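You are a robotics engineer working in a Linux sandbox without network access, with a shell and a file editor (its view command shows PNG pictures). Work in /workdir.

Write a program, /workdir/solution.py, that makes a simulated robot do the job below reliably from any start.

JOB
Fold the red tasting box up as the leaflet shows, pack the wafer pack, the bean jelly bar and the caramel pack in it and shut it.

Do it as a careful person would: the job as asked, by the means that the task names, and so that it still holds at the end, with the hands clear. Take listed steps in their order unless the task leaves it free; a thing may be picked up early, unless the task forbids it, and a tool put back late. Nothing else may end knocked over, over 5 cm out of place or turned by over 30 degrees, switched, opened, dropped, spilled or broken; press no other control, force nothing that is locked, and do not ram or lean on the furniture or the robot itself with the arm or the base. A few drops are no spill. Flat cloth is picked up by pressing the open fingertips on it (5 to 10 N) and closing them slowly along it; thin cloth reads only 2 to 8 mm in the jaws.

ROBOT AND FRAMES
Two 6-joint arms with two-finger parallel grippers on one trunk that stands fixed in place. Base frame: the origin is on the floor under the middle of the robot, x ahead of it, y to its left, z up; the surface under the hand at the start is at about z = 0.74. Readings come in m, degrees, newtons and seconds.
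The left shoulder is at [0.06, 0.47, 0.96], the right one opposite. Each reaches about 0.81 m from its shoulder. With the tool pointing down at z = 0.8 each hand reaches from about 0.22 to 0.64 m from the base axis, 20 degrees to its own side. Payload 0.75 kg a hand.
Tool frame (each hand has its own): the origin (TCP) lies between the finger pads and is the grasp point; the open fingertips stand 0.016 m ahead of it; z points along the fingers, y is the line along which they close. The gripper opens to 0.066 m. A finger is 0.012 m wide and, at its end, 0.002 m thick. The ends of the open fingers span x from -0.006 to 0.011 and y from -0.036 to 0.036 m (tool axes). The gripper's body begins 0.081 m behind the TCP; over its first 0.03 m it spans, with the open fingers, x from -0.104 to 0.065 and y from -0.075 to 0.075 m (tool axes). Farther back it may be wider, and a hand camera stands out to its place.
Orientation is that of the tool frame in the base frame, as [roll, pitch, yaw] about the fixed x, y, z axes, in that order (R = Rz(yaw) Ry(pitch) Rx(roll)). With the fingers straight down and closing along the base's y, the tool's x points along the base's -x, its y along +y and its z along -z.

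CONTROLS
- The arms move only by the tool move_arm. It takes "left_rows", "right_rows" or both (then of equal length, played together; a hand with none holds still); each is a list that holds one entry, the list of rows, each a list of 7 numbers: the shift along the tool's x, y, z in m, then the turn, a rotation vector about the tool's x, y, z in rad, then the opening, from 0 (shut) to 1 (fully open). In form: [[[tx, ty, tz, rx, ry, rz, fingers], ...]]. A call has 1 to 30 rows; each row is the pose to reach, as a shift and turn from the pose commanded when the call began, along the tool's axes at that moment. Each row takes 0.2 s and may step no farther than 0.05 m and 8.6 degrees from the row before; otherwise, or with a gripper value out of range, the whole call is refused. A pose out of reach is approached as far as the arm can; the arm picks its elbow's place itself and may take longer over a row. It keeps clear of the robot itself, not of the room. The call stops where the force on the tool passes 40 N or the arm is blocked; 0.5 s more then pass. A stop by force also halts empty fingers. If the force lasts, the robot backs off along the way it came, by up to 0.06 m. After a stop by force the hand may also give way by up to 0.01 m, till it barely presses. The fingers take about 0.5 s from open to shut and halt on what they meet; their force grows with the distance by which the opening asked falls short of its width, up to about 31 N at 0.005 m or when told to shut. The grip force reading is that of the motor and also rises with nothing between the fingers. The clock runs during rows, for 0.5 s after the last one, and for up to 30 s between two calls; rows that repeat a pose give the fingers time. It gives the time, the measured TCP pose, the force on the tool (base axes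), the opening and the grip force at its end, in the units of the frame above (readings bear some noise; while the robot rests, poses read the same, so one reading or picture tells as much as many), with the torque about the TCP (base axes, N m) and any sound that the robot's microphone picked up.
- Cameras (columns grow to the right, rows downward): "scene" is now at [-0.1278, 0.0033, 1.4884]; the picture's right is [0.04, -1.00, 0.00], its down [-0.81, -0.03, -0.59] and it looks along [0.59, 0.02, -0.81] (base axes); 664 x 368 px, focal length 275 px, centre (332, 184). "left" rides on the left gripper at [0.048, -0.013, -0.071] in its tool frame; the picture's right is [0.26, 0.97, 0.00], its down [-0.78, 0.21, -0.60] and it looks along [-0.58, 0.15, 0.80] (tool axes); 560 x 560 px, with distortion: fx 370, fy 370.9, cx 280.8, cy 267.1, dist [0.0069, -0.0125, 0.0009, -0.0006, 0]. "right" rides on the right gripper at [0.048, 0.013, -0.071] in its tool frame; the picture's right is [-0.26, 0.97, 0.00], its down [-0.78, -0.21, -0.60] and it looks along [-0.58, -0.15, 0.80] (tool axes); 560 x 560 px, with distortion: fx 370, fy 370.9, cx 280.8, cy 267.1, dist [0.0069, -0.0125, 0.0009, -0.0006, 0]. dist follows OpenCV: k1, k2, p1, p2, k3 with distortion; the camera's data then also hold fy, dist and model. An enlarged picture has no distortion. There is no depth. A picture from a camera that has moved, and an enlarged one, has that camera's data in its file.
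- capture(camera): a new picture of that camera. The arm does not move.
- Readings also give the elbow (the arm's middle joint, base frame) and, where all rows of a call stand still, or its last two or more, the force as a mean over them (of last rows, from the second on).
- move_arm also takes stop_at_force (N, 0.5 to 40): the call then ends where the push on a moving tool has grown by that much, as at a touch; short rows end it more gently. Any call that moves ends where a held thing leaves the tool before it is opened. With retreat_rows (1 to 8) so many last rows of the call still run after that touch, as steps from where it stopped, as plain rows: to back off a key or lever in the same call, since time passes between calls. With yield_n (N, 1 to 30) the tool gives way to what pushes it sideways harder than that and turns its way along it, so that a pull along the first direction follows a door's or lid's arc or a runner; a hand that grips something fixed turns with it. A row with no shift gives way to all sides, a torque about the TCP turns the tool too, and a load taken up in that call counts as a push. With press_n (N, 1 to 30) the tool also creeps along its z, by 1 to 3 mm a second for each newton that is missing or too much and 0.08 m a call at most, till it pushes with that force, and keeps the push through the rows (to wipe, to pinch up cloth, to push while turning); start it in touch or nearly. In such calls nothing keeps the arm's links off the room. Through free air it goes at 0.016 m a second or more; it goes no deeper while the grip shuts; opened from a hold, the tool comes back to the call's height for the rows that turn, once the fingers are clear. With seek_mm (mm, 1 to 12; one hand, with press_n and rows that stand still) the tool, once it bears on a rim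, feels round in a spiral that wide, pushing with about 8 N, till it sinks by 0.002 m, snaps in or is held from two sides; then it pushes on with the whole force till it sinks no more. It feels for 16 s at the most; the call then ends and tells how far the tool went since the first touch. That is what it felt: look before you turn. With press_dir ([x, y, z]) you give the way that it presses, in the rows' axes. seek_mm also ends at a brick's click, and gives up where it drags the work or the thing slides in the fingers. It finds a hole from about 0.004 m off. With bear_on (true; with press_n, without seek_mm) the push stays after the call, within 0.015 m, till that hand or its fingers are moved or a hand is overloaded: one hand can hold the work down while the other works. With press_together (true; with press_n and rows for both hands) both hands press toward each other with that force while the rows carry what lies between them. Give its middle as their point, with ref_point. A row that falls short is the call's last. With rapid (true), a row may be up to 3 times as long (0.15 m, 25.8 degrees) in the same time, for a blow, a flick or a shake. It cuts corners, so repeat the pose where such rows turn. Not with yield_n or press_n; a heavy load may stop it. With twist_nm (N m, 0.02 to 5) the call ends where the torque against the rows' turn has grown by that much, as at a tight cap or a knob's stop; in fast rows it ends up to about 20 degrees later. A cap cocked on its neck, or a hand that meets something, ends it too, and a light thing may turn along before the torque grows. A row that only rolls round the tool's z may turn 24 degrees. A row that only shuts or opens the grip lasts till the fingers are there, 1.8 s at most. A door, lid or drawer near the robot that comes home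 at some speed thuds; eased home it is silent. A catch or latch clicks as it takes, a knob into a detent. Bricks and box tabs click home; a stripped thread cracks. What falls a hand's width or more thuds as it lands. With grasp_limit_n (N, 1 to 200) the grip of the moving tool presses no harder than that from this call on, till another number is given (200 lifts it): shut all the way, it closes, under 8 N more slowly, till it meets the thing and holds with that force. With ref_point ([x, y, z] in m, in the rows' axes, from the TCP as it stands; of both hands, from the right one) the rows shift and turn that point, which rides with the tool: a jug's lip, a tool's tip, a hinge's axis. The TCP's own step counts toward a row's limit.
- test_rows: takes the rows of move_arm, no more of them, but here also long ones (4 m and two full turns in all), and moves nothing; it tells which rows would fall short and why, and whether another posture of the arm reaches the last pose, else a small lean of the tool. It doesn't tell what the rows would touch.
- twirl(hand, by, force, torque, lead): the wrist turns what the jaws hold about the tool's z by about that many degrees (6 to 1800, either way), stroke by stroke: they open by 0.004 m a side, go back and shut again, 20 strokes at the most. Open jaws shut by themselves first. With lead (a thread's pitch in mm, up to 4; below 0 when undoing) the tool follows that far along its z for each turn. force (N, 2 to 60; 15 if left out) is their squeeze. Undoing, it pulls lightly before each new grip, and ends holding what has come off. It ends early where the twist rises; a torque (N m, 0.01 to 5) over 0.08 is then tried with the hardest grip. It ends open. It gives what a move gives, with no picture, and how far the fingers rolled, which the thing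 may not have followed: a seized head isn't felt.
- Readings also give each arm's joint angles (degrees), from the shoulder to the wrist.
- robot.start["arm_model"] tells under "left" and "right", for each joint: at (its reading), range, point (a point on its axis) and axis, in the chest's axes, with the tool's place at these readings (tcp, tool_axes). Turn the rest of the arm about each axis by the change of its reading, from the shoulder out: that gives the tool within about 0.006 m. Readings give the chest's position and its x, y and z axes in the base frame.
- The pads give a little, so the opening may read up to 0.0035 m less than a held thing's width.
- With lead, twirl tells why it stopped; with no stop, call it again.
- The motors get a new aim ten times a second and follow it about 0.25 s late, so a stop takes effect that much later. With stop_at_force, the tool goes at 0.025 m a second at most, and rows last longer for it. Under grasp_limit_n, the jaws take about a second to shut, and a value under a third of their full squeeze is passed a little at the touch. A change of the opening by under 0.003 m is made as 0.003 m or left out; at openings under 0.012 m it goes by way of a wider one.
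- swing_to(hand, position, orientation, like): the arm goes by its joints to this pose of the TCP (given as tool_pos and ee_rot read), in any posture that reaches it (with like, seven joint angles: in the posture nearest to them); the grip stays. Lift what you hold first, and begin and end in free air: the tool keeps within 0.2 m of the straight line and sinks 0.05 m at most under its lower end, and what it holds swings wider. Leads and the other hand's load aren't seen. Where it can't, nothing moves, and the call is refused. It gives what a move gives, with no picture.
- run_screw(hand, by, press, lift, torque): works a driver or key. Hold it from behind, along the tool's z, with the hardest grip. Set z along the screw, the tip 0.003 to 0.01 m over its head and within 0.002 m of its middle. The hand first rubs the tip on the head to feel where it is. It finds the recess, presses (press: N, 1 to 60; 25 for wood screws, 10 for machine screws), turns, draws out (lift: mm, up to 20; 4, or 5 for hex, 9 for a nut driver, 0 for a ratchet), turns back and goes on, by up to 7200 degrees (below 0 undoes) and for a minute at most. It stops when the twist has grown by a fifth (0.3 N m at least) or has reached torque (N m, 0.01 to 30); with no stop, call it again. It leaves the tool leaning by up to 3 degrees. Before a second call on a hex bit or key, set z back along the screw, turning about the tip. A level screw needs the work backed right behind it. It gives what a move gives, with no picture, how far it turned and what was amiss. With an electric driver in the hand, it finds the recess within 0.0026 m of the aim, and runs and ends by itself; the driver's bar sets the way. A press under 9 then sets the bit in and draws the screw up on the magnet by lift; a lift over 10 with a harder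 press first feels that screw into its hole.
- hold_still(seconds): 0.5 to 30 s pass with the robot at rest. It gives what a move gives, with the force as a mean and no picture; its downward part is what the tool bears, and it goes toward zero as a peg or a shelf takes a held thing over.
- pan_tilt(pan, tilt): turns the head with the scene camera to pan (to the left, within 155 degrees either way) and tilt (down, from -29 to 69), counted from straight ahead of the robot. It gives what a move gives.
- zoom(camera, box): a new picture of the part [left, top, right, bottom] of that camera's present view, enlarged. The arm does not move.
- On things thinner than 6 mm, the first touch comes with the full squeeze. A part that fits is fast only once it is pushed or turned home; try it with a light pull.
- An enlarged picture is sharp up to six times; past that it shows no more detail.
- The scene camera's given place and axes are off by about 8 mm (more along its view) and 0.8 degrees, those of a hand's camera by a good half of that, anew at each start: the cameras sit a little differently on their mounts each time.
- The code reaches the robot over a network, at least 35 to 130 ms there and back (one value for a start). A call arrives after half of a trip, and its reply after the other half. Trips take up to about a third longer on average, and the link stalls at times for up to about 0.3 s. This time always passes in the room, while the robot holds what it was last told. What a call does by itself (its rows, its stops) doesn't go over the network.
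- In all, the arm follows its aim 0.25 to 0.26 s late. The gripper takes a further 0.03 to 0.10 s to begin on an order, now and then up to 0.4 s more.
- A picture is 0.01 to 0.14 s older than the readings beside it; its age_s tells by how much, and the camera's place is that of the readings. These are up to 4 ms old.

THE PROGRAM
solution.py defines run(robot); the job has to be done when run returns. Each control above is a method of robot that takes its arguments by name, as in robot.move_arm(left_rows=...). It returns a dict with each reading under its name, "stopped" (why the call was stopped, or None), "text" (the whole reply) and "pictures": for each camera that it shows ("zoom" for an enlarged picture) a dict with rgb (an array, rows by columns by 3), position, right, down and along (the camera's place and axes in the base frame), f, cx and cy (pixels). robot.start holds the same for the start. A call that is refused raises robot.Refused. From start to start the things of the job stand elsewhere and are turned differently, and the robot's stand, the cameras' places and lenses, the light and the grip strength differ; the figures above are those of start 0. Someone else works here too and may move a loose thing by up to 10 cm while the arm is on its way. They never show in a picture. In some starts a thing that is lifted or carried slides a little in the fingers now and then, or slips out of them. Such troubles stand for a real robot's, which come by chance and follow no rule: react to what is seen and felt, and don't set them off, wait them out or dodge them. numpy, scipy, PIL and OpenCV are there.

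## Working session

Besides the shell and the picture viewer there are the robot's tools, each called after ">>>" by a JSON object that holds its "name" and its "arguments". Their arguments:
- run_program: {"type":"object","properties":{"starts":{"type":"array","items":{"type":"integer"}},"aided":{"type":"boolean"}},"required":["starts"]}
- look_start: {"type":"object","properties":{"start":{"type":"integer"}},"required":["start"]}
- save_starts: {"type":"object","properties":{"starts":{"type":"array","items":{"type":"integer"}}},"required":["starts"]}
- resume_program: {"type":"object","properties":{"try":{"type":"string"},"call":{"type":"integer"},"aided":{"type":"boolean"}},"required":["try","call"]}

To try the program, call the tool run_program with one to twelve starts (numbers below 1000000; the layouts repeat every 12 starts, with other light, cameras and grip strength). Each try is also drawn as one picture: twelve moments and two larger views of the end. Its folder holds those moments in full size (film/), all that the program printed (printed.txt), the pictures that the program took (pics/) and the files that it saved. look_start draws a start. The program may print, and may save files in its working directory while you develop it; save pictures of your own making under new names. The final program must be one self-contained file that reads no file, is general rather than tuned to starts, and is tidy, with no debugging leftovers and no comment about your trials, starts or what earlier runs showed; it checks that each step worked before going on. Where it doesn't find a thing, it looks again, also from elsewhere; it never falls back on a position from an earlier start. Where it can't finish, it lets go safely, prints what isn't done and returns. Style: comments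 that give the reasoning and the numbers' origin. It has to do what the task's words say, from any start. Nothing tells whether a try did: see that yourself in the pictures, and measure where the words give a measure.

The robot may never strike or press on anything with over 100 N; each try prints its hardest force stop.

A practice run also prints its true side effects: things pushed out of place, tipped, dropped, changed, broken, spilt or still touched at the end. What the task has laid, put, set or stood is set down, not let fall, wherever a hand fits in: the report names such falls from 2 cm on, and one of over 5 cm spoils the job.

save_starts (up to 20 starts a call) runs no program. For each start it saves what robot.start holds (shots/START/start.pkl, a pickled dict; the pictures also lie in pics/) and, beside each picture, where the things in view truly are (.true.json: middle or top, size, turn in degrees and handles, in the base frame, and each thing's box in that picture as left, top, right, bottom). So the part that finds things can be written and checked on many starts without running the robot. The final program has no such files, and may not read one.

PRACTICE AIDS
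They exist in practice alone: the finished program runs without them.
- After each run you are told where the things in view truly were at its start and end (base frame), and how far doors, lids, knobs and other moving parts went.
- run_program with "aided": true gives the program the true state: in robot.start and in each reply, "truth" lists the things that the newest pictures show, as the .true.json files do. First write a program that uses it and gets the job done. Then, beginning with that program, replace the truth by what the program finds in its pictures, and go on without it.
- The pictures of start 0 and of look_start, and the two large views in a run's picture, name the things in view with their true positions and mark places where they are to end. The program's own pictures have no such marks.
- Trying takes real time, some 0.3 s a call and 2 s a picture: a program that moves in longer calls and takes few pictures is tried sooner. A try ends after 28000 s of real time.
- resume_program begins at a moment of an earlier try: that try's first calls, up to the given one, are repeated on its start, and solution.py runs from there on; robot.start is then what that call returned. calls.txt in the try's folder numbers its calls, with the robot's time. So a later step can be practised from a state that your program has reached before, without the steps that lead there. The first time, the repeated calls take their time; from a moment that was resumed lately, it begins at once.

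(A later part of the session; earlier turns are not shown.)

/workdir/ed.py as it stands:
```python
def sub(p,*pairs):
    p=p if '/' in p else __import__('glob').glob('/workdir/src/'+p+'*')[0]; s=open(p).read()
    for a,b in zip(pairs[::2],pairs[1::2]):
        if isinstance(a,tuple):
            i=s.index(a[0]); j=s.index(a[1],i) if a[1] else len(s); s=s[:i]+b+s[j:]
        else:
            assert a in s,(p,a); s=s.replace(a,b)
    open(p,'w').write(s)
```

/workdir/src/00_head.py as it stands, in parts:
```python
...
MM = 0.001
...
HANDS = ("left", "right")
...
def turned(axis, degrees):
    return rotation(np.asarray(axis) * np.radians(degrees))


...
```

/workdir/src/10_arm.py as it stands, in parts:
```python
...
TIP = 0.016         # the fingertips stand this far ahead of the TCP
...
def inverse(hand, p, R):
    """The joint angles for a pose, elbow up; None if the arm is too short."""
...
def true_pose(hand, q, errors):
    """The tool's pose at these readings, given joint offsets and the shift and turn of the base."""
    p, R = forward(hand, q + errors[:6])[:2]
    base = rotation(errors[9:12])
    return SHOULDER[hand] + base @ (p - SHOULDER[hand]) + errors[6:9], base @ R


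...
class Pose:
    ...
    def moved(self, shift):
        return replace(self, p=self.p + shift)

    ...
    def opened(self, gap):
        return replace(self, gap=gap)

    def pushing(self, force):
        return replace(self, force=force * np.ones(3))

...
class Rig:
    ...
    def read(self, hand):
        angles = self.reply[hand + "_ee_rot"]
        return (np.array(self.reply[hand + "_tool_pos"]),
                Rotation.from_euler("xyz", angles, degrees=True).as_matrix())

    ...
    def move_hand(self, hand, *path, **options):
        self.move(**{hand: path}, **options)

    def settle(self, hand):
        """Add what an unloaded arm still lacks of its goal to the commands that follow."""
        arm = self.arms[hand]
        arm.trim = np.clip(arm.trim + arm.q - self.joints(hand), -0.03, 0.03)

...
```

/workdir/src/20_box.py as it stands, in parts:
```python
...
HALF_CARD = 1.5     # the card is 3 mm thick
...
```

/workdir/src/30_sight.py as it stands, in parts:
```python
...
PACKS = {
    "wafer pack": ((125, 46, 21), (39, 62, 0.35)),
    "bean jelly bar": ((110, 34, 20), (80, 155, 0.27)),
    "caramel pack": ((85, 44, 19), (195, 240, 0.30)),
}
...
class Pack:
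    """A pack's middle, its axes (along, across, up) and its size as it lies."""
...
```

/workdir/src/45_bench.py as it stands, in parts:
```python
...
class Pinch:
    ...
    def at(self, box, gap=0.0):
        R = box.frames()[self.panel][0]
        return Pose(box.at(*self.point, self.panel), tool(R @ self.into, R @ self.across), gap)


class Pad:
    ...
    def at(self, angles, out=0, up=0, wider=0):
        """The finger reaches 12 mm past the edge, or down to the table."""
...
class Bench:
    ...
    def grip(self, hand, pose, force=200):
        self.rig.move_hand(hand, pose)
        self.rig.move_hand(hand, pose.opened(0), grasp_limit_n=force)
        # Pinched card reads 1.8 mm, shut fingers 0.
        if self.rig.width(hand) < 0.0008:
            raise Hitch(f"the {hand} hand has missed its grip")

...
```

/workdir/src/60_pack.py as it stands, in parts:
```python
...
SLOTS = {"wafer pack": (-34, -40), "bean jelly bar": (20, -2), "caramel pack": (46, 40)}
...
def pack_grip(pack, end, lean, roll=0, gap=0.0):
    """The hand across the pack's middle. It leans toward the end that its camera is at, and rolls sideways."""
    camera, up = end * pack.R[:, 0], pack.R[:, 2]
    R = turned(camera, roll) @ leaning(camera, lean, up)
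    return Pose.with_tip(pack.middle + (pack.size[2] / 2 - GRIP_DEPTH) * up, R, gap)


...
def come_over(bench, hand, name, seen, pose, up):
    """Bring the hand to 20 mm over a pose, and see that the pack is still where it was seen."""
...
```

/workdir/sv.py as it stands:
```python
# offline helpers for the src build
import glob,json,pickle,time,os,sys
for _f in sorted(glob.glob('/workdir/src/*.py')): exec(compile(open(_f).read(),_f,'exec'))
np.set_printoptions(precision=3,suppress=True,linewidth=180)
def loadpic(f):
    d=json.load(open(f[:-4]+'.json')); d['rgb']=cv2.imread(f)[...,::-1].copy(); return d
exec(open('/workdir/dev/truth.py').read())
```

```bash
cd /workdir; cat > so.py <<'EOF'
# so.py GLOB: offset of a held pack from the estimated hand (base x, y, z) over the box
exec(open('sv.py').read())
for d in sorted(sum((glob.glob('runs/'+a) for a in sys.argv[1:]),[])):
    if not os.path.exists(d+'/log.pkl'): continue
    L=pickle.load(open(d+'/log.pkl','rb')); M=pickle.load(open(d+'/marks.pkl','rb'))
    if not M: continue
    err={h:np.array(e) for h,e in list(M.values())[-1]['errors'].items()}
    res={}
    for n,c,g,r in L:
        if c!='move_arm' or 'truth' not in r: continue
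        for h in HANDS:
            if r[h+'_grip_width']>0.025 and r[h+'_gripper_force']>2.5 and g[h]['gap']==0:
                q=inverse(h,np.array(r[h+'_tool_pos']),Rotation.from_euler('xyz',r[h+'_ee_rot'],degrees=True).as_matrix())
                p,R=true_pose(h,q,err[h])
                for t in r['truth']:
                    if t['name'] in PACKS and np.linalg.norm(t['centre']-p)<0.05 and abs(PACKS[t['name']][0][1]/1000-r[h+'_grip_width'])<0.003:
                        tip=p+TIP*R[:,2]; o=(t['centre']-tip)*1000
                        if abs(p[1]-0.015)<0.03 and p[0]<0.47 and (t['name'] not in res): res[t['name']]=f"{t['name'][:2]}{h[0].upper()} {o[0]:+.0f},{o[1]:+.0f},{o[2]:+.0f}"
    if res: print(d[5:],' | '.join(res.values()))
EOF
python3 so.py '06*' '07*' '080*'
```

```text
060_start102 waR +1,-1,+1 | beR +0,+2,+1 | caL -0,-2,+2
060_start103 waR -3,-5,+0
060_start104 waR +4,+3,+3 | beR +4,+1,-1 | caL +4,-3,+3
060_start105 waR -2,-1,+2 | beR -2,+1,+1 | caL -1,-1,+2
060_start106 waR +3,+1,+3 | beR +2,+4,-2 | caL +4,+1,-0
060_start107 waR -6,+0,+2 | beR -6,+4,+2 | caL -10,+5,-3
060_start108 waR +5,+3,+3 | beR +4,-3,-4 | caL +5,-2,-1
060_start109 waR -3,-6,-0 | beR -4,-1,+2 | caL -5,-3,-0
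060_start110 waR +5,-2,+4 | beR +4,+5,+2 | caL +4,-2,+4
060_start112 waR +2,+0,+4 | beR +2,-0,-0 | caL +1,-0,+1
061_start201 waR -1,+0,+2 | beR -1,+4,+2 | caL -1,-0,+1
061_start202 waR +4,-2,+1 | beR +3,-0,-2 | caL +2,-0,+2
061_start203 waR -7,-1,+3 | beR -7,+2,+2 | caL -10,+1,+3
061_start204 waR +5,+3,+2 | beR +4,+3,+3 | caL +4,+2,+1
061_start205 waR -4,-5,+2 | beR -3,-1,+1 | caL -5,-5,+2
061_start206 waR +5,+2,+6 | beR +5,+4,+1
061_start207 waR -3,+1,+3 | beR -3,+3,-3 | caL -3,-3,+3
061_start208 waR +1,+0,+2 | beR +1,+3,+0 | caL +0,-4,+3
061_start209 waR -3,-7,-2 | beR -1,+0,+8 | caL -3,-8,+1
061_start210 waR -0,-1,-2 | beR +1,+3,+2 | caL -0,-1,+1
061_start211 waR -2,-3,-0 | beR -3,-0,+1 | caL -3,-3,+1
061_start212 waR +4,+2,+3 | beR +3,+3,-2 | caL +4,-1,+1
062_start107 waR -6,-0,-8 | beR -6,-0,-7
063_start207 waR -3,-1,+5 | beR -3,-0,+1 | caL -3,-2,+2
063_start214 waR +3,+0,+2 | beR +2,-2,-1 | caL +3,-1,+2
063_start215 waR -6,+0,+1 | beR -6,+4,+2 | caL -10,+5,-3
063_start216 waR +4,+2,+2 | beR +5,+1,+1 | caL +4,-1,+3
063_start217 waR -3,-5,-1 | beR -3,-3,+3 | caL -4,-2,-3
063_start220 waR +1,-1,+3 | beR -0,-0,+0 | caL -0,-4,+5
063_start221 waR -3,-6,+4 | beR +3,+6,+17 | caL -2,-7,-0
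063_start223 waR -3,-7,-1 | beR -2,-1,+1 | caL -3,-1,+3
063_start224 waR +4,+2,+3 | beR +3,+3,-2 | caL +4,+3,+1
064_start107 waR -6,+0,+1
072_start107 waR -7,-2,-0 | beR -6,+2,+1 | caL -10,+5,-2
073_start225 waR -1,-0,+1 | beR -1,+2,+1 | caL -1,-3,+1
073_start226 waR +4,+1,+4 | beR +4,-1,-1 | caL +3,+2,-5
073_start227 waR -6,-0,+1 | beR -6,+5,+2 | caL -9,+2,-1
073_start228 waR +4,+0,+1 | beR +4,+1,+0 | caL +3,-2,+4
073_start229 waR -3,-6,+1 | beR -3,-3,+2 | caL -4,-4,+4
073_start230 waR +4,+1,+2 | beR +4,+2,+0 | caL +4,-3,+3
073_start232 waR +2,+2,+3 | beR +2,+0,-4 | caL +4,-5,+6
073_start233 waR -2,-4,+3 | beR -3,-3,+4 | caL -3,-8,+1
073_start234 waR -0,-1,-0 | beR +1,-1,+1 | caL +0,-2,+1
073_start236 waR +6,-1,+3 | beR +6,+0,-1 | caL +2,+2,-1
075_start107 waR -5,+1,-1 | beR -5,+0,+5 | caR -6,+1,+1
079_start226 caR +3,-1,-1
080_start107 waR -6,+1,+6 | beR -6,+4,+6 | caL -7,-1,+8
```

```bash
cd /workdir; cat > su.py <<'EOF'
# su.py GLOB: true u of the packs after each put_in (from the wall top's middle)
exec(open('sv.py').read())
for d in sorted(sum((glob.glob('runs/'+a) for a in sys.argv[1:]),[])):
    if not os.path.exists(d+'/log.pkl'): continue
    L=pickle.load(open(d+'/log.pkl','rb')); M=pickle.load(open(d+'/marks.pkl','rb'))
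    if not M: continue
    last=None; wall=None; P={}
    for n,c,g,r in L:
        for t in r.get('truth',[]):
            if t['name']=='red tasting box wall top': wall=t
            if t['name'] in PACKS: P[t['name']]=t
        if wall is not None and n in M and len(P)==3:
            b=M[n]['box']; 
            try: yaw=b['yaw'] if isinstance(b,dict) else b[2]
            except Exception as e: print(type(b),b); raise
            U=np.array([np.cos(np.radians(yaw)),np.sin(np.radians(yaw)),0]); V=np.cross(Z,U)
            o={k:((np.array(t['centre'])-wall['centre'])@U*1000,(np.array(t['centre'])-wall['centre'])@V*1000-78) for k,t in P.items()}
            if all(abs(u)<90 and abs(v)<60 for u,v in o.values()) and last is None: last=' '.join(f"{k[:2]}{o[k][0]:+.0f},{o[k][1]:+.0f}" for k in SLOTS)
    if last: print(d[5:],last)
EOF
python3 - <<'EOF'
import pickle
exec(open('/workdir/sv.py').read())
M=pickle.load(open('/workdir/runs/080_start107/marks.pkl','rb')); m=list(M.values())[-1]; print(m.keys(), m['box'])
EOF
```

```text
Traceback (most recent call last):
  File "<stdin>", line 3, in <module>
KeyError: 'box'
```

```bash
cd /workdir; cat dev/spy.py | head -90
```

```text
# ---- development logging (not part of the final program)
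import pickle,sys,time
class SPY: off=None; n=0; truth={}; box=None; lines=[]; marks={}; notes=[]; moved=[]; log=[]
def _absorb(r):
    T=r.get('truth')
    if not T: return
    old=SPY.box; SPY.box=true_box(T,SPY.box)
    for t in T:
        if t['name'] in PACKS or t['name']=='red tasting box': SPY.truth[t['name']]=t
def _packs():
    return ' '.join(f"{n[:2]}{t['centre'][0]*1000:.0f},{t['centre'][1]*1000:.0f},{t['centre'][2]*1000-740:.0f},{t['yaw']:.0f}"+(f"t{t['tilt']}" if t.get('tilt',0)>3 else '') for n,t in SPY.truth.items() if n in PACKS)
def note(*a):
    s=' '.join(map(str,a)); SPY.lines.append('## '+s); SPY.notes.append(s)
_call=Rig.call
def _spied(rig,control,**k):
    f=sys._getframe(1); names=[]
    while f and f.f_code.co_name not in('attempt','run'):
        if f.f_code.co_name not in('move','move_hand','call','_spied','play'): names.append(f.f_code.co_name)
        f=f.f_back
    try: r=_call(rig,control,**k)
    finally: SPY.n+=1
    old,oldp=SPY.box,_packs(); _absorb(r); s=f"{SPY.n} {'<'.join(names[:2])}"
    for h in HANDS:
        if h+'_rows' in k or k.get('hand')==h:
            a=rig.arms[h]; p,R=true_pose(h,rig.joints(h),a.errors); e=np.round((p-a.goal.p)*1000).astype(int)
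            s+=f" {h[0].upper()} e{e[0]},{e[1]},{e[2]} w{rig.width(h)*1000:.1f} g{rig.grip_force(h):.1f} F{np.linalg.norm(rig.reply[h+'_contact_force']):.0f}"
    if SPY.box:
        if old: s+=' | '+brief(SPY.box,old,0.7)
        if _packs()!=oldp: s+=' | '+_packs()
    for key in('stopped','heard'):
        if r.get(key): s+=f' {key}: {r[key]}'
    for key in r:
        if 'reach' in key: s+=f' {key}: {r[key]}'
    SPY.lines.append(s); SPY.log.append((SPY.n,control,{h:a.goal.__dict__ for h,a in rig.arms.items()},{a:b for a,b in r.items() if a not in('pictures','text')}))
    return r
Rig.call=_spied
_look=Bench.look
def _looked(b):
    old=b.box; t=time.process_time(); _look(b); t=time.process_time()-t; s=f'{SPY.n} {getattr(b,"last","")}>{brief(b.box,old,4)}'
    if SPY.box:
        e=b.box.place-SPY.box.place
        if SPY.off is None: SPY.off=e; s+=f' off {e[0]*1000:+.1f},{e[1]*1000:+.1f},{e[2]:+.1f}'
        e=e-SPY.off; bad=[f'{SHORT[n]}{b.box[n]-SPY.box[n]:+.0f}' for n in CREASES if abs(b.box[n]-SPY.box[n])>3.5]
        if np.hypot(*e[:2])>0.002 or abs(e[2])>0.7: bad.append(f'{e[0]*1000:+.1f},{e[1]*1000:+.1f},{e[2]:+.1f}')
        if bad: s+=' ERR '+' '.join(bad)
    note(s); SPY.lines.append(f'cpu {t:.0f}')
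    SPY.marks[SPY.n]=dict(place=b.box.place.tolist(),angles={k:float(v) for k,v in b.box.angles.items()},errors={h:a.errors.tolist() for h,a in b.rig.arms.items()},eye=b.eye.error.tolist(),clicks=b.rig.clicks)
Bench.look=_looked
_attempt=Bench.attempt
def _attempted(b,step,*a):
    b.last=step.__name__[:10]; SPY.lines.append(f'== {step.__name__} {a}'); _attempt(b,step,*a)
Bench.attempt=_attempted
RESUME=None; ONLY=None; RESUMES=[]
_set_up=set_up
def set_up(rig):
    _absorb(rig.robot.start)
    if not RESUME: return _set_up(rig)
    SPY.n=RESUME['n']; rig.clicks=RESUME['clicks']
    for h in HANDS: rig.arms[h].errors=np.array(RESUME['errors'][h])
    rig.restart()
    for h in HANDS: rig.swing(h,Pose(PARKING[h]+0.005*Z,tool(-Z,Y),0))
    eye=Eye.__new__(Eye); eye.rig,eye.pattern,eye.error=rig,Pattern(),np.array(RESUME['eye']); eye.whole=View(rig.call('capture',camera='scene')['pictures']['scene'])
    b=Bench(rig,eye,Box(*RESUME['place'],RESUME['angles'])); b.look(); return b
_run=run
def run(robot):
    global RESUME,ONLY
    if RESUMES: RESUME=min(RESUMES,key=lambda m:abs(m['t']-robot.start.get('t',0))); ONLY=RESUME['only'] or ONLY; print('resume',RESUME['n'],robot.start.get('t'))
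    if ONLY:
        for i,k in enumerate(list(STAGES)):
            if not ONLY[0]<=i<=ONLY[1]: del STAGES[k]
    try: _run(robot)
    finally:
        from collections import Counter
        C=Counter(re.findall(r'(?m)^== (\w+)','\n'.join(SPY.lines))); N=dict(fold_side=6,fold_ear=4,overbend_wing=2,put_in=3,shift=4)
        print('extra:',{k:v for k,v in C.items() if v>N.get(k,1)})
        open('log.txt','w').write('\n'.join(SPY.lines)); pickle.dump(SPY.marks,open('marks.pkl','wb')); pickle.dump(SPY.log,open('log.pkl','wb'))
```

```bash
cd /workdir; sed -i "s/b=M\[n\]\['box'\]; /yaw=M[n]['place'][2]/; /try: yaw=b/d; /except Exception as e: print(type(b)/d" su.py; python3 su.py '06*' '07*' '080*'
```

```text
060_start102 wa-51,+6 be-5,+8 ca+47,+2
060_start104 wa-54,+5 be-5,+6 ca+44,+1
060_start105 wa-54,+7 be-9,+7 ca+43,+6
060_start106 wa-55,+3 be-7,+7 ca+42,+5
060_start107 wa-51,+4 be-3,+8 ca+48,+5
060_start108 wa-52,+6 be-5,+3 ca+43,+1
060_start109 wa-54,-1 be-6,+8 ca+44,+6
060_start110 wa-61,+4 be-10,+10 ca+41,+4
060_start112 wa-53,+9 be-4,+7 ca+44,+9
061_start211 wa-52,+56 be-4,+59 ca+45,+58
062_start107 wa-52,+3 be+0,+4 ca+68,+14
063_start207 wa-55,+5 be-3,+0 ca+45,+3
063_start214 wa-51,+5 be-7,+1 ca+48,+8
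063_start215 wa-59,+5 be-5,+4 ca+44,+2
063_start216 wa-47,+3 be+1,+8 ca+48,+1
063_start217 wa-50,+2 be-1,+6 ca+46,+4
063_start220 wa-52,+5 be+1,+6 ca+49,+3
063_start221 wa-42,+5 be+11,+12 ca+50,+4
063_start223 wa-50,-1 be-1,+4 ca+47,+3
063_start224 wa-57,+4 be-5,+7 ca+41,+7
072_start107 wa-46,+1 be+3,+6 ca+50,-0
073_start225 wa-57,+0 be-4,+3 ca+44,+3
073_start226 wa-53,+6 be-1,+2 ca+39,+4
073_start227 wa-46,+1 be+6,+11 ca+46,+1
073_start228 wa-51,+3 be-5,+5 ca+46,+4
073_start229 wa-52,+1 be-3,+5 ca+46,+5
073_start230 wa-50,+2 be-0,+8 ca+48,-0
073_start232 wa-51,+7 be-5,+10 ca+45,+6
073_start233 wa-46,+7 be+5,+10 ca+47,+1
073_start234 wa-54,+2 be+10,+4 ca+48,+4
073_start236 wa-50,+7 be+1,+11 ca+42,+8
075_start107 wa-51,+5 be+1,+3 ca+62,+11
079_start226 wa-53,+5 be-11,-1 ca+40,-2
080_start107 wa-46,+4 be+7,+8 ca+47,+3
```

```bash
cd /workdir; cat > /tmp/e2.py <<'EOF'
import sys; sys.path.insert(0,'/workdir')
from ed import sub
sub('60',
('# The packs lie side by side','GRIP_DEPTH = '),
'''# The packs lie side by side with their lengths along v. Each comes down where the fingers
# have room: their wedge is 24 mm thick at a wall's top. The last two then push their
# neighbour on toward the near wall, and draw back from it so that the jaws can open.
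# name: its way down from just above the other packs, as u and height over the floor in mm
SLOTS = {"wafer pack": [(-34, 28), (-36, 4), (-40, 0)],
         "bean jelly bar": [(20, 28), (20, 4), (-11, 4), (-5, 0)],
         "caramel pack": [(51, 28), (44, 4), (38, 4), (41, 0)]}
''',
('def set_down(','def route('),
'''def set_down(rig, hand, pack, *path):
    """Take a held pack along these poses, let it bear at the last, and open the jaws barely."""
    rig.move_hand(hand, *path[:-1], path[-1].moved(0.004 * Z), step=0.01)
    rig.settle(hand)
    rig.move_hand(hand, path[-1], path[-1].pushing(-1.5 * Z), step=0.01)
    free = path[-1].opened(pack.size[1] + 0.005)
    rig.move_hand(hand, free, free.moved(0.02 * Z), free.moved(0.08 * Z), step=0.015)


''',
'''def route(bench, hand, held, lowered):''','''def route(bench, hand, held, above):''',
'''    box, lifted, above = bench.box, held.moved(0.075 * Z), lowered.moved(0.07 * Z)
''','''    box, lifted = bench.box, held.moved(0.075 * Z)
''',
'replace(lowered, p=box.at(150','replace(above, p=box.at(150',
'(held.p - lowered.p) * [1, 1, 0]','(held.p - above.p) * [1, 1, 0]',
'slot = min(SLOTS[name][0], 40)','slot = min(SLOTS[name][1][0], 40)',
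('    lowered, slid = (pack_grip(','    come_over(bench, hand, name, seen, grip'),
'''    down = [pack_grip(Pack(box.at(u, 3, HALF_CARD + height + pack.size[2] / 2 / MM), box.R @ turned(Z, 90), pack.size),
                      1 if hand == "left" else -1, lean) for u, height in SLOTS[name]]
    above = down[0].moved(0.042 * Z)
    way = route(bench, hand, grip.opened(0), above)
''',
('        # Over the wall and at once','        bench.fallen.discard(name)\n    except'),
'''        # Over the wall and down in one move, so that the pack never waits high above the floor.
        way.append(above)
        rig.move_hand(hand, above, above, down[0])
        rig.settle(hand)
        set_down(rig, hand, pack, *down[1:])
''')
EOF
python3 /tmp/e2.py; ./mk2 resume=060_start107:434:4-4; sed -n '/^def put_in/,$p' src/60_pack.py | tail -36
```

```text
2144 lines
        return
    down = [pack_grip(Pack(box.at(u, 3, HALF_CARD + height + pack.size[2] / 2 / MM), box.R @ turned(Z, 90), pack.size),
                      1 if hand == "left" else -1, lean) for u, height in SLOTS[name]]
    above = down[0].moved(0.042 * Z)
    way = route(bench, hand, grip.opened(0), above)
    come_over(bench, hand, name, seen, grip, pack.R[:, 2])
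    try:
        rig.move_hand(hand, grip)
        if (grip.p - rig.pose(hand).p) @ grip.R[:, 2] > GRIP_DEPTH - 0.005:
            raise Hitch(f"the fingers have no room at the {name}")
        bench.grip(hand, grip, GRIP_FORCE)
        for path, step in ((way[:1], 0.01), (way[1:], 0.025)):
            if not is_holding(rig, hand, pack):
                raise Hitch(f"the {name} is not square in the fingers")
            rig.move_hand(hand, *path, step=step)
        if not is_holding(rig, hand, pack):
            raise Hitch(f"the {name} has slipped out")
        bench.check_unmoved()
        rig.settle(hand)
        # Over the wall and down in one move, so that the pack never waits high above the floor.
        way.append(above)
        rig.move_hand(hand, above, above, down[0])
        rig.settle(hand)
        set_down(rig, hand, pack, *down[1:])
        bench.fallen.discard(name)
    except Hitch:
        if is_holding(rig, hand, pack):
            # It goes back to where it came from, by the way it came.
            nearest = np.argmin([np.linalg.norm(pose.p - rig.pose(hand).p) for pose in way])
            rig.move_hand(hand, *way[nearest::-1])
            set_down(rig, hand, pack, grip.opened(0))
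        else:
            bench.fallen.add(name)
        raise
```

>>> {"name": "resume_program", "arguments": {"try": "060_start107", "call": 434, "aided": true}}

```text
start 107: the program ran to its end; ended at 935 s after 62 calls; force stops 0; side effects: none; picture: runs/081_start107/film.png
truly, at the start (base frame, m): red tasting box middle [0.374, 0.034, 0.741], turned 0.0 degrees; wafer pack middle [0.477, -0.251, 0.75], turned -28.0 degrees; red tasting box inside top [0.374, 0.035, 0.743], turned 0.0 degrees; bean jelly bar middle [0.335, -0.228, 0.75], turned -2.0 degrees; caramel pack middle [0.374, 0.477, 0.749], turned 28.0 degrees; red tasting box inner wall middle [0.373, -0.128, 0.741], turned to 0.0 degrees (shut 90.0, open 0.0); red tasting box wall top middle [0.373, -0.101, 0.741], turned to -0.0 degrees (shut 90.0, open 0.0); red tasting box back wall middle [0.375, 0.14, 0.741], turned to -0.0 degrees (shut 90.0, open 0.0); red tasting box front wall middle [0.374, -0.073, 0.741], turned to -0.0 degrees (shut 90.0, open 0.0); red tasting box left back ear middle [0.259, 0.14, 0.741], turned to 0.0 degrees (shut 90.0, open 0.0); red tasting box left side middle [0.258, 0.034, 0.741], turned to 0.0 degrees (shut 90.0, open 0.0); red tasting box lid middle [0.376, 0.241, 0.741], turned to 0.0 degrees (shut 90.0, open 0.0); red tasting box right front ear middle [0.49, -0.075, 0.741], turned to -0.0 degrees (shut 90.0, open 0.0); red tasting box left lid wing middle [0.27, 0.245, 0.741], turned to 0.0 degrees (shut 90.0, open 0.0); red tasting box left front ear middle [0.258, -0.073, 0.741], turned to -0.0 degrees (shut 90.0, open 0.0); red tasting box right back ear middle [0.491, 0.138, 0.741], turned to 0.0 degrees (shut 90.0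, open 0.0)
truly, at the end (base frame, m): red tasting box middle [0.378, 0.011, 0.741], turned 2.0 degrees; wafer pack middle [0.322, 0.013, 0.753], turned 92.0 degrees; red tasting box inside top [0.378, 0.012, 0.743], turned 2.0 degrees; bean jelly bar middle [0.373, 0.021, 0.753], turned 93.0 degrees; caramel pack middle [0.424, 0.019, 0.752], turned -87.0 degrees; short divider middle [0.307, -0.47, 0.762], turned -90.0 degrees; short divider middle [0.343, -0.47, 0.762], turned -90.0 degrees; short divider middle [0.379, -0.47, 0.762], turned -90.0 degrees; short divider stand middle [0.343, -0.47, 0.748], turned -90.0 degrees; red tasting box lid flap middle [0.369, 0.242, 0.888], turned to 69.0 degrees (shut 90.0, open 0.0); clear cover middle [0.52, -0.47, 0.775], turned -90.0 degrees; red tasting box left lid wing middle [0.285, 0.176, 0.838], turned to 90.1 degrees (shut 90.0, open 0.0); red tasting box lid middle [0.371, 0.189, 0.821], turned to -1.2 degrees (shut 90.0, open 0.0); red tasting box right lid wing middle [0.458, 0.183, 0.838], turned to 90.4 degrees (shut 90.0, open 0.0); long divider middle [0.317, -0.76, 0.762], turned -90.0 degrees; long divider middle [0.353, -0.76, 0.762], turned -90.0 degrees
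truly, parts that move: red tasting box inner wall turns from 90 (shut) to 0 (open) degrees: 0 at the start, 0 to 98.5 on the way, 98.5 at the end; red tasting box wall top turns from 90 (shut) to 0 (open) degrees: -0 at the start, -0 to 80.5 on the way, 80.5 at the end; red tasting box back wall turns from 90 (shut) to 0 (open) degrees: -0 at the start, -0 to 40.4 on the way, 40.1 at the end; red tasting box front wall turns from 90 (shut) to 0 (open) degrees: -0 at the start, -0 to 89.5 on the way, 89.5 at the end; red tasting box left back ear turns from 90 (shut) to 0 (open) degrees: 0 at the start, 0 to 86.8 on the way, 86.8 at the end; red tasting box left side turns from 90 (shut) to 0 (open) degrees: 0 at the start, 0 to 89.9 on the way, 89.9 at the end; red tasting box lid turns from 90 (shut) to 0 (open) degrees: 0 at the start, -1.2 to 0 on the way, -1.2 at the end; red tasting box right front ear turns from 90 (shut) to 0 (open) degrees: -0 at the start, -0 to -0 on the way, -0 at the end
resume 434 849.0
The box is folded, packed and shut.
extra: {}
```

```bash
cd /workdir; grep -E "set_down|put_in [LR]|^##" runs/081_start107/log.txt | cut -c1-150 | grep -v "w6[45]\.\|w54" | sed 's/send<//'
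```

```text
## 438 >388,12,1.9  off +6.5,+29.5,-0.4 ERR N+90 F+90 nb+88 fb+88 nf+90 ff+90 fr+90 rim+80 in+98 bk+40
448 put_in R e0,1,-1 w45.4 g4.8 F5 | 380,3,2.4  | wa478,-250,43,-28 be335,-228,10,-2 ca374,477,9,28
449 put_in R e0,-1,-2 w45.4 g4.3 F12 | 380,11,2.3 fb=87 bk=40 | wa418,-130,85,92 be335,-228,10,-2 ca374,477,9,28
451 put_in R e-2,3,1 w45.4 g4.0 F3 | 380,11,2.3  | wa345,17,45,93 be335,-228,10,-2 ca374,477,9,28
452 set_down R e2,-1,0 w45.4 g4.0 F20 | 380,11,2.3  | wa343,13,20,92 be335,-228,10,-2 ca374,477,9,28
453 set_down R e-1,-1,-3 w45.7 g4.4 F6 | 380,11,2.3  | wa341,13,14,92 be335,-228,10,-2 ca374,477,9,28
454 set_down R e1,1,2 w50.8 g0.0 F5 | 380,11,2.3  | wa341,13,13,92 be335,-228,10,-2 ca374,477,9,28
## 457 put_in>388,12,2.0  ERR nf+90 ff+90 +1.3,-28.9,+0.0
464 put_in R e0,0,0 w53.6 g0.1 F3 | 380,11,2.4 
467 put_in R e0,-1,0 w33.8 g3.8 F7 | 380,11,2.4  | wa341,13,13,92 be337,-228,42,-1 ca374,477,9,28
468 put_in R e1,-2,-1 w33.8 g4.0 F10 | 380,11,2.3  | wa341,13,13,92 be360,-138,83,92 ca374,477,9,28
470 put_in R e-3,1,0 w33.8 g3.6 F4 | 380,11,2.3  | wa341,13,13,92 be399,21,43,92 ca374,477,9,28
471 set_down R e1,1,-1 w33.8 g4.0 F19 | 380,11,2.3  | wa330,13,13,92 be377,19,18,92 ca374,477,9,28
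472 set_down R e2,2,0 w33.8 g3.9 F2 | 380,11,2.3  | wa330,13,13,92 be378,21,16,92 ca374,477,9,28
473 set_down R e0,0,3 w38.9 g0.0 F5 | 379,11,2.2  | wa323,13,13,92 be378,21,13,92 ca374,477,9,28
## 476 put_in>387,12,1.9  ERR nf+90 ff+90 +1.6,-28.5,+0.1
486 put_in L e1,0,0 w43.6 g4.7 F6 | 379,11,2.2  | wa323,13,13,92 be378,21,13,92 ca375,478,42,28
487 put_in L e-5,71,-2 w43.6 g5.0 F19 | 379,11,2.3  | wa323,13,13,92 be378,21,13,92 ca522,150,105,-88
488 put_in L e-1,-3,2 w43.6 g4.7 F8 | 379,11,2.2  | wa323,13,13,92 be378,21,13,92 ca532,71,122,-88t9
490 put_in L e-2,2,-2 w43.6 g4.9 F3 | 379,11,2.2  | wa323,13,13,92 be378,21,13,92 ca428,20,41,-87
491 set_down L e4,3,-1 w43.6 g4.7 F8 | 379,11,2.2  | wa323,13,13,92 be378,21,13,92 ca425,20,18,-87
492 set_down L e4,2,1 w43.6 g5.0 F8 | 379,11,2.2  | wa323,13,13,92 be377,21,13,92 ca425,19,16,-87
493 set_down L e0,2,2 w48.6 g0.1 F4 | 379,11,2.4 F=89 | wa322,13,13,92 be373,21,13,93 ca424,19,12,-87
## 496 put_in>386,12,2.1  ERR nf+90 ff+90 +1.3,-28.7,+0.2
```

```bash
cd /workdir; ./mk2
```

```text
2143 lines
```

>>> {"name": "run_program", "arguments": {"starts": [237,238,239,240,241,242,243,244,245,246,247,248], "aided": true}}

```text
start 237: the program ran to its end; ended at 1020 s after 530 calls; force stops 0; side effects: none; picture: runs/082_start237/film.png
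truly, at the start (base frame, m): red tasting box middle [0.445, -0.009, 0.741], turned -15.0 degrees; wafer pack middle [0.523, -0.274, 0.75], turned 7.0 degrees; red tasting box inside top [0.445, -0.007, 0.743], turned -15.0 degrees; bean jelly bar middle [0.37, -0.279, 0.75], turned -1.0 degrees; caramel pack middle [0.372, 0.453, 0.749], turned -5.0 degrees; red tasting box inner wall middle [0.402, -0.165, 0.741], turned to 0.0 degrees (shut 90.0, open 0.0); red tasting box wall top middle [0.409, -0.138, 0.741], turned to -0.0 degrees (shut 90.0, open 0.0); red tasting box front wall middle [0.416, -0.111, 0.741], turned to -0.0 degrees (shut 90.0, open 0.0); red tasting box left front ear middle [0.304, -0.082, 0.741], turned to -0.0 degrees (shut 90.0, open 0.0); red tasting box right front ear middle [0.528, -0.143, 0.741], turned to -0.0 degrees (shut 90.0, open 0.0); red tasting box left side middle [0.333, 0.022, 0.741], turned to 0.0 degrees (shut 90.0, open 0.0); red tasting box left back ear middle [0.361, 0.124, 0.741], turned to 0.0 degrees (shut 90.0, open 0.0); red tasting box right side middle [0.557, -0.04, 0.741], turned to 0.0 degrees (shut 90.0, open 0.0); short divider middle [0.379, -0.47, 0.762], turned -90.0 degrees; short divider middle [0.343, -0.47, 0.762], turned -90.0 degrees; short divider middle [0.307, -0.47, 0.762], turned -90.0 degrees
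truly, at the end (base frame, m): red tasting box middle [0.384, 0.012, 0.741], turned 0.0 degrees; red tasting box inside top [0.384, 0.014, 0.743], turned 0.0 degrees; caramel pack middle [0.429, 0.016, 0.752], turned -89.0 degrees; short divider middle [0.307, -0.47, 0.762], turned -90.0 degrees; short divider middle [0.343, -0.47, 0.762], turned -90.0 degrees; short divider middle [0.379, -0.47, 0.762], turned -90.0 degrees; short divider stand middle [0.343, -0.47, 0.748], turned -90.0 degrees; clear cover middle [0.52, -0.47, 0.775], turned -90.0 degrees; long divider middle [0.317, -0.76, 0.762], turned -90.0 degrees; long divider middle [0.353, -0.76, 0.762], turned -90.0 degrees; long divider stand middle [0.335, -0.76, 0.748], turned -90.0 degrees; red tasting box wall top middle [0.385, -0.066, 0.791], turned to 82.1 degrees (shut 90.0, open 0.0); wooden gift tray middle [0.5, -0.76, 0.757], turned -90.0 degrees; red tasting box left back ear middle [0.319, 0.09, 0.766], turned to 89.5 degrees (shut 90.0, open 0.0)
truly, parts that move: red tasting box inner wall turns from 90 (shut) to 0 (open) degrees: 0 at the start, -0.3 to 107.9 on the way, 97 at the end; red tasting box wall top turns from 90 (shut) to 0 (open) degrees: -0 at the start, -0.2 to 97.9 on the way, 82.1 at the end; red tasting box front wall turns from 90 (shut) to 0 (open) degrees: -0 at the start, -0.1 to 90.5 on the way, 89.5 at the end; red tasting box left front ear turns from 90 (shut) to 0 (open) degrees: -0 at the start, -58.8 to 145.1 on the way, 89.6 at the end; red tasting box right front ear turns from 90 (shut) to 0 (open) degrees: -0 at the start, -34.6 to 146.3 on the way, 89.6 at the end; red tasting box left side turns from 90 (shut) to 0 (open) degrees: 0 at the start, 0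 to 154.7 on the way, 89.9 at the end; red tasting box left back ear turns from 90 (shut) to 0 (open) degrees: 0 at the start, -58.7 to 146.9 on the way, 89.5 at the end; red tasting box right side turns from 90 (shut) to 0 (open) degrees: 0 at the start, 0 to 148.2 on the way, 89.5 at the end
The box is folded, packed and shut.
extra: {'shift': 5}

start 238: the program ran to its end; ended at 1036 s after 530 calls; force stops 0; side effects: none; picture: runs/082_start238/film.png
truly, at the start (base frame, m): red tasting box middle [0.43, 0.036, 0.741], turned 25.0 degrees; wafer pack middle [0.533, -0.279, 0.75], turned -17.0 degrees; red tasting box inside top [0.429, 0.037, 0.743], turned 25.0 degrees; bean jelly bar middle [0.342, -0.262, 0.75], turned -19.0 degrees; caramel pack middle [0.52, 0.376, 0.749], turned 20.0 degrees; red tasting box left front ear middle [0.371, -0.111, 0.741], turned to -0.0 degrees (shut 90.0, open 0.0); red tasting box left side middle [0.325, -0.014, 0.741], turned to 0.0 degrees (shut 90.0, open 0.0); red tasting box front wall middle [0.475, -0.06, 0.741], turned to -0.0 degrees (shut 90.0, open 0.0); red tasting box wall top middle [0.487, -0.086, 0.741], turned to -0.0 degrees (shut 90.0, open 0.0); red tasting box inner wall middle [0.499, -0.11, 0.741], turned to -0.0 degrees (shut 90.0, open 0.0); red tasting box left back ear middle [0.28, 0.082, 0.741], turned to 0.0 degrees (shut 90.0, open 0.0); red tasting box left lid wing middle [0.244, 0.181, 0.741], turned to 0.0 degrees (shut 90.0, open 0.0); red tasting box back wall middle [0.384, 0.132, 0.741], turned to -0.0 degrees (shut 90.0, open 0.0); red tasting box lid middle [0.341, 0.223, 0.741], turned to -0.0 degrees (shut 90.0, open 0.0); red tasting box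 lid flap middle [0.3, 0.31, 0.741], turned to 0.0 degrees (shut 90.0, open 0.0); red tasting box right front ear middle [0.581, -0.012, 0.741], turned to -0.0 degrees (shut 90.0, open 0.0)
truly, at the end (base frame, m): red tasting box middle [0.381, 0.01, 0.741], turned 2.0 degrees; red tasting box inside top [0.381, 0.011, 0.743], turned 2.0 degrees; bean jelly bar middle [0.377, 0.018, 0.753], turned 92.0 degrees; short divider middle [0.307, -0.47, 0.762], turned -90.0 degrees; short divider middle [0.343, -0.47, 0.762], turned -90.0 degrees; short divider middle [0.379, -0.47, 0.762], turned -90.0 degrees; short divider stand middle [0.343, -0.47, 0.748], turned -90.0 degrees; clear cover middle [0.52, -0.47, 0.775], turned -90.0 degrees; long divider middle [0.317, -0.76, 0.762], turned -90.0 degrees; long divider middle [0.353, -0.76, 0.762], turned -90.0 degrees; long divider stand middle [0.335, -0.76, 0.748], turned -90.0 degrees; wooden gift tray middle [0.5, -0.76, 0.757], turned -90.0 degrees; red tasting box wall top middle [0.384, -0.069, 0.791], turned to 80.8 degrees (shut 90.0, open 0.0); red tasting box left back ear middle [0.315, 0.086, 0.766], turned to 89.6 degrees (shut 90.0, open 0.0); red tasting box left front ear middle [0.321, -0.07, 0.766], turned to 89.6 degrees (shut 90.0, open 0.0)
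truly, parts that move: red tasting box left front ear turns from 90 (shut) to 0 (open) degrees: -0 at the start, -27.9 to 146.5 on the way, 89.6 at the end; red tasting box left side turns from 90 (shut) to 0 (open) degrees: 0 at the start, 0 to 146.7 on the way, 89.5 at the end; red tasting box front wall turns from 90 (shut) to 0 (open) degrees: -0 at the start, -0.1 to 90.5 on the way, 89.5 at the end; red tasting box wall top turns from 90 (shut) to 0 (open) degrees: -0 at the start, -0.1 to 97.5 on the way, 80.8 at the end; red tasting box inner wall turns from 90 (shut) to 0 (open) degrees: -0 at the start, -0.4 to 108.9 on the way, 98.2 at the end; red tasting box left back ear turns from 90 (shut) to 0 (open) degrees: 0 at the start, -27.9 to 146.5 on the way, 89.6 at the end; red tasting box left lid wing turns from 90 (shut) to 0 (open) degrees: 0 at the start, -0.2 to 157.8 on the way, 88.7 at the end; red tasting box back wall turns from 90 (shut) to 0 (open) degrees: -0 at the start, -1.9 to 90.5 on the way, 89.6 at the end
The box is folded, packed and shut.
extra: {'shift': 5}

start 239: the program ran to its end; ended at 992 s after 508 calls; force stops 0; side effects: none; picture: runs/082_start239/film.png
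truly, at the start (base frame, m): red tasting box middle [0.374, 0.034, 0.741], turned 0.0 degrees; wafer pack middle [0.477, -0.251, 0.75], turned -28.0 degrees; red tasting box inside top [0.374, 0.035, 0.743], turned 0.0 degrees; bean jelly bar middle [0.335, -0.228, 0.75], turned -2.0 degrees; caramel pack middle [0.374, 0.477, 0.749], turned 28.0 degrees; red tasting box back wall middle [0.375, 0.14, 0.741], turned to -0.0 degrees (shut 90.0, open 0.0); red tasting box lid middle [0.376, 0.241, 0.741], turned to 0.0 degrees (shut 90.0, open 0.0); red tasting box right back ear middle [0.491, 0.138, 0.741], turned to 0.0 degrees (shut 90.0, open 0.0); red tasting box left back ear middle [0.259, 0.14, 0.741], turned to 0.0 degrees (shut 90.0, open 0.0); red tasting box right lid wing middle [0.482, 0.243, 0.741], turned to 0.0 degrees (shut 90.0, open 0.0); red tasting box wall top middle [0.373, -0.101, 0.741], turned to -0.0 degrees (shut 90.0, open 0.0); red tasting box left lid wing middle [0.27, 0.245, 0.741], turned to 0.0 degrees (shut 90.0, open 0.0); red tasting box inner wall middle [0.373, -0.128, 0.741], turned to 0.0 degrees (shut 90.0, open 0.0); red tasting box front wall middle [0.374, -0.073, 0.741], turned to -0.0 degrees (shut 90.0, open 0.0); red tasting box left front ear middle [0.258, -0.073, 0.741], turned to -0.0 degrees (shut 90.0, open 0.0); red tasting box right side middle [0.491, 0.033, 0.741], turned to 0.0 degrees (shut 90.0, open 0.0)
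truly, at the end (base frame, m): red tasting box middle [0.375, 0.008, 0.741], turned 1.0 degrees; wafer pack middle [0.326, 0.007, 0.753], turned 90.0 degrees; red tasting box inside top [0.375, 0.01, 0.743], turned 1.0 degrees; bean jelly bar middle [0.371, 0.017, 0.753], turned 92.0 degrees; short divider middle [0.307, -0.47, 0.762], turned -90.0 degrees; short divider middle [0.343, -0.47, 0.762], turned -90.0 degrees; short divider middle [0.379, -0.47, 0.762], turned -90.0 degrees; short divider stand middle [0.343, -0.47, 0.748], turned -90.0 degrees; clear cover middle [0.52, -0.47, 0.775], turned -90.0 degrees; long divider middle [0.317, -0.76, 0.762], turned -90.0 degrees; long divider middle [0.353, -0.76, 0.762], turned -90.0 degrees; long divider stand middle [0.335, -0.76, 0.748], turned -90.0 degrees; red tasting box wall top middle [0.377, -0.07, 0.791], turned to 79.6 degrees (shut 90.0, open 0.0); red tasting box left front ear middle [0.315, -0.072, 0.766], turned to 89.6 degrees (shut 90.0, open 0.0); red tasting box front wall middle [0.377, -0.073, 0.766], turned to 89.5 degrees (shut 90.0, open 0.0); wooden gift tray middle [0.5, -0.76, 0.757], turned -90.0 degrees
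truly, parts that move: red tasting box back wall turns from 90 (shut) to 0 (open) degrees: -0 at the start, -2.6 to 90.5 on the way, 89.4 at the end; red tasting box lid turns from 90 (shut) to 0 (open) degrees: 0 at the start, -2.6 to 93.1 on the way, 93.1 at the end; red tasting box right back ear turns from 90 (shut) to 0 (open) degrees: 0 at the start, -57.4 to 145.7 on the way, 89.5 at the end; red tasting box left back ear turns from 90 (shut) to 0 (open) degrees: 0 at the start, -29.1 to 147.3 on the way, 89.5 at the end; red tasting box right lid wing turns from 90 (shut) to 0 (open) degrees: 0 at the start, 0 to 151.2 on the way, 90.1 at the end; red tasting box wall top turns from 90 (shut) to 0 (open) degrees: -0 at the start, -0.1 to 97.4 on the way, 79.6 at the end; red tasting box left lid wing turns from 90 (shut) to 0 (open) degrees: 0 at the start, 0 to 155.5 on the way, 89.5 at the end; red tasting box inner wall turns from 90 (shut) to 0 (open) degrees: 0 at the start, 0 to 111 on the way, 99.4 at the end
The box is folded, packed and shut.
extra: {}

start 240: the program ran to its end; ended at 1014 s after 528 calls; force stops 0; side effects: none; picture: runs/082_start240/film.png
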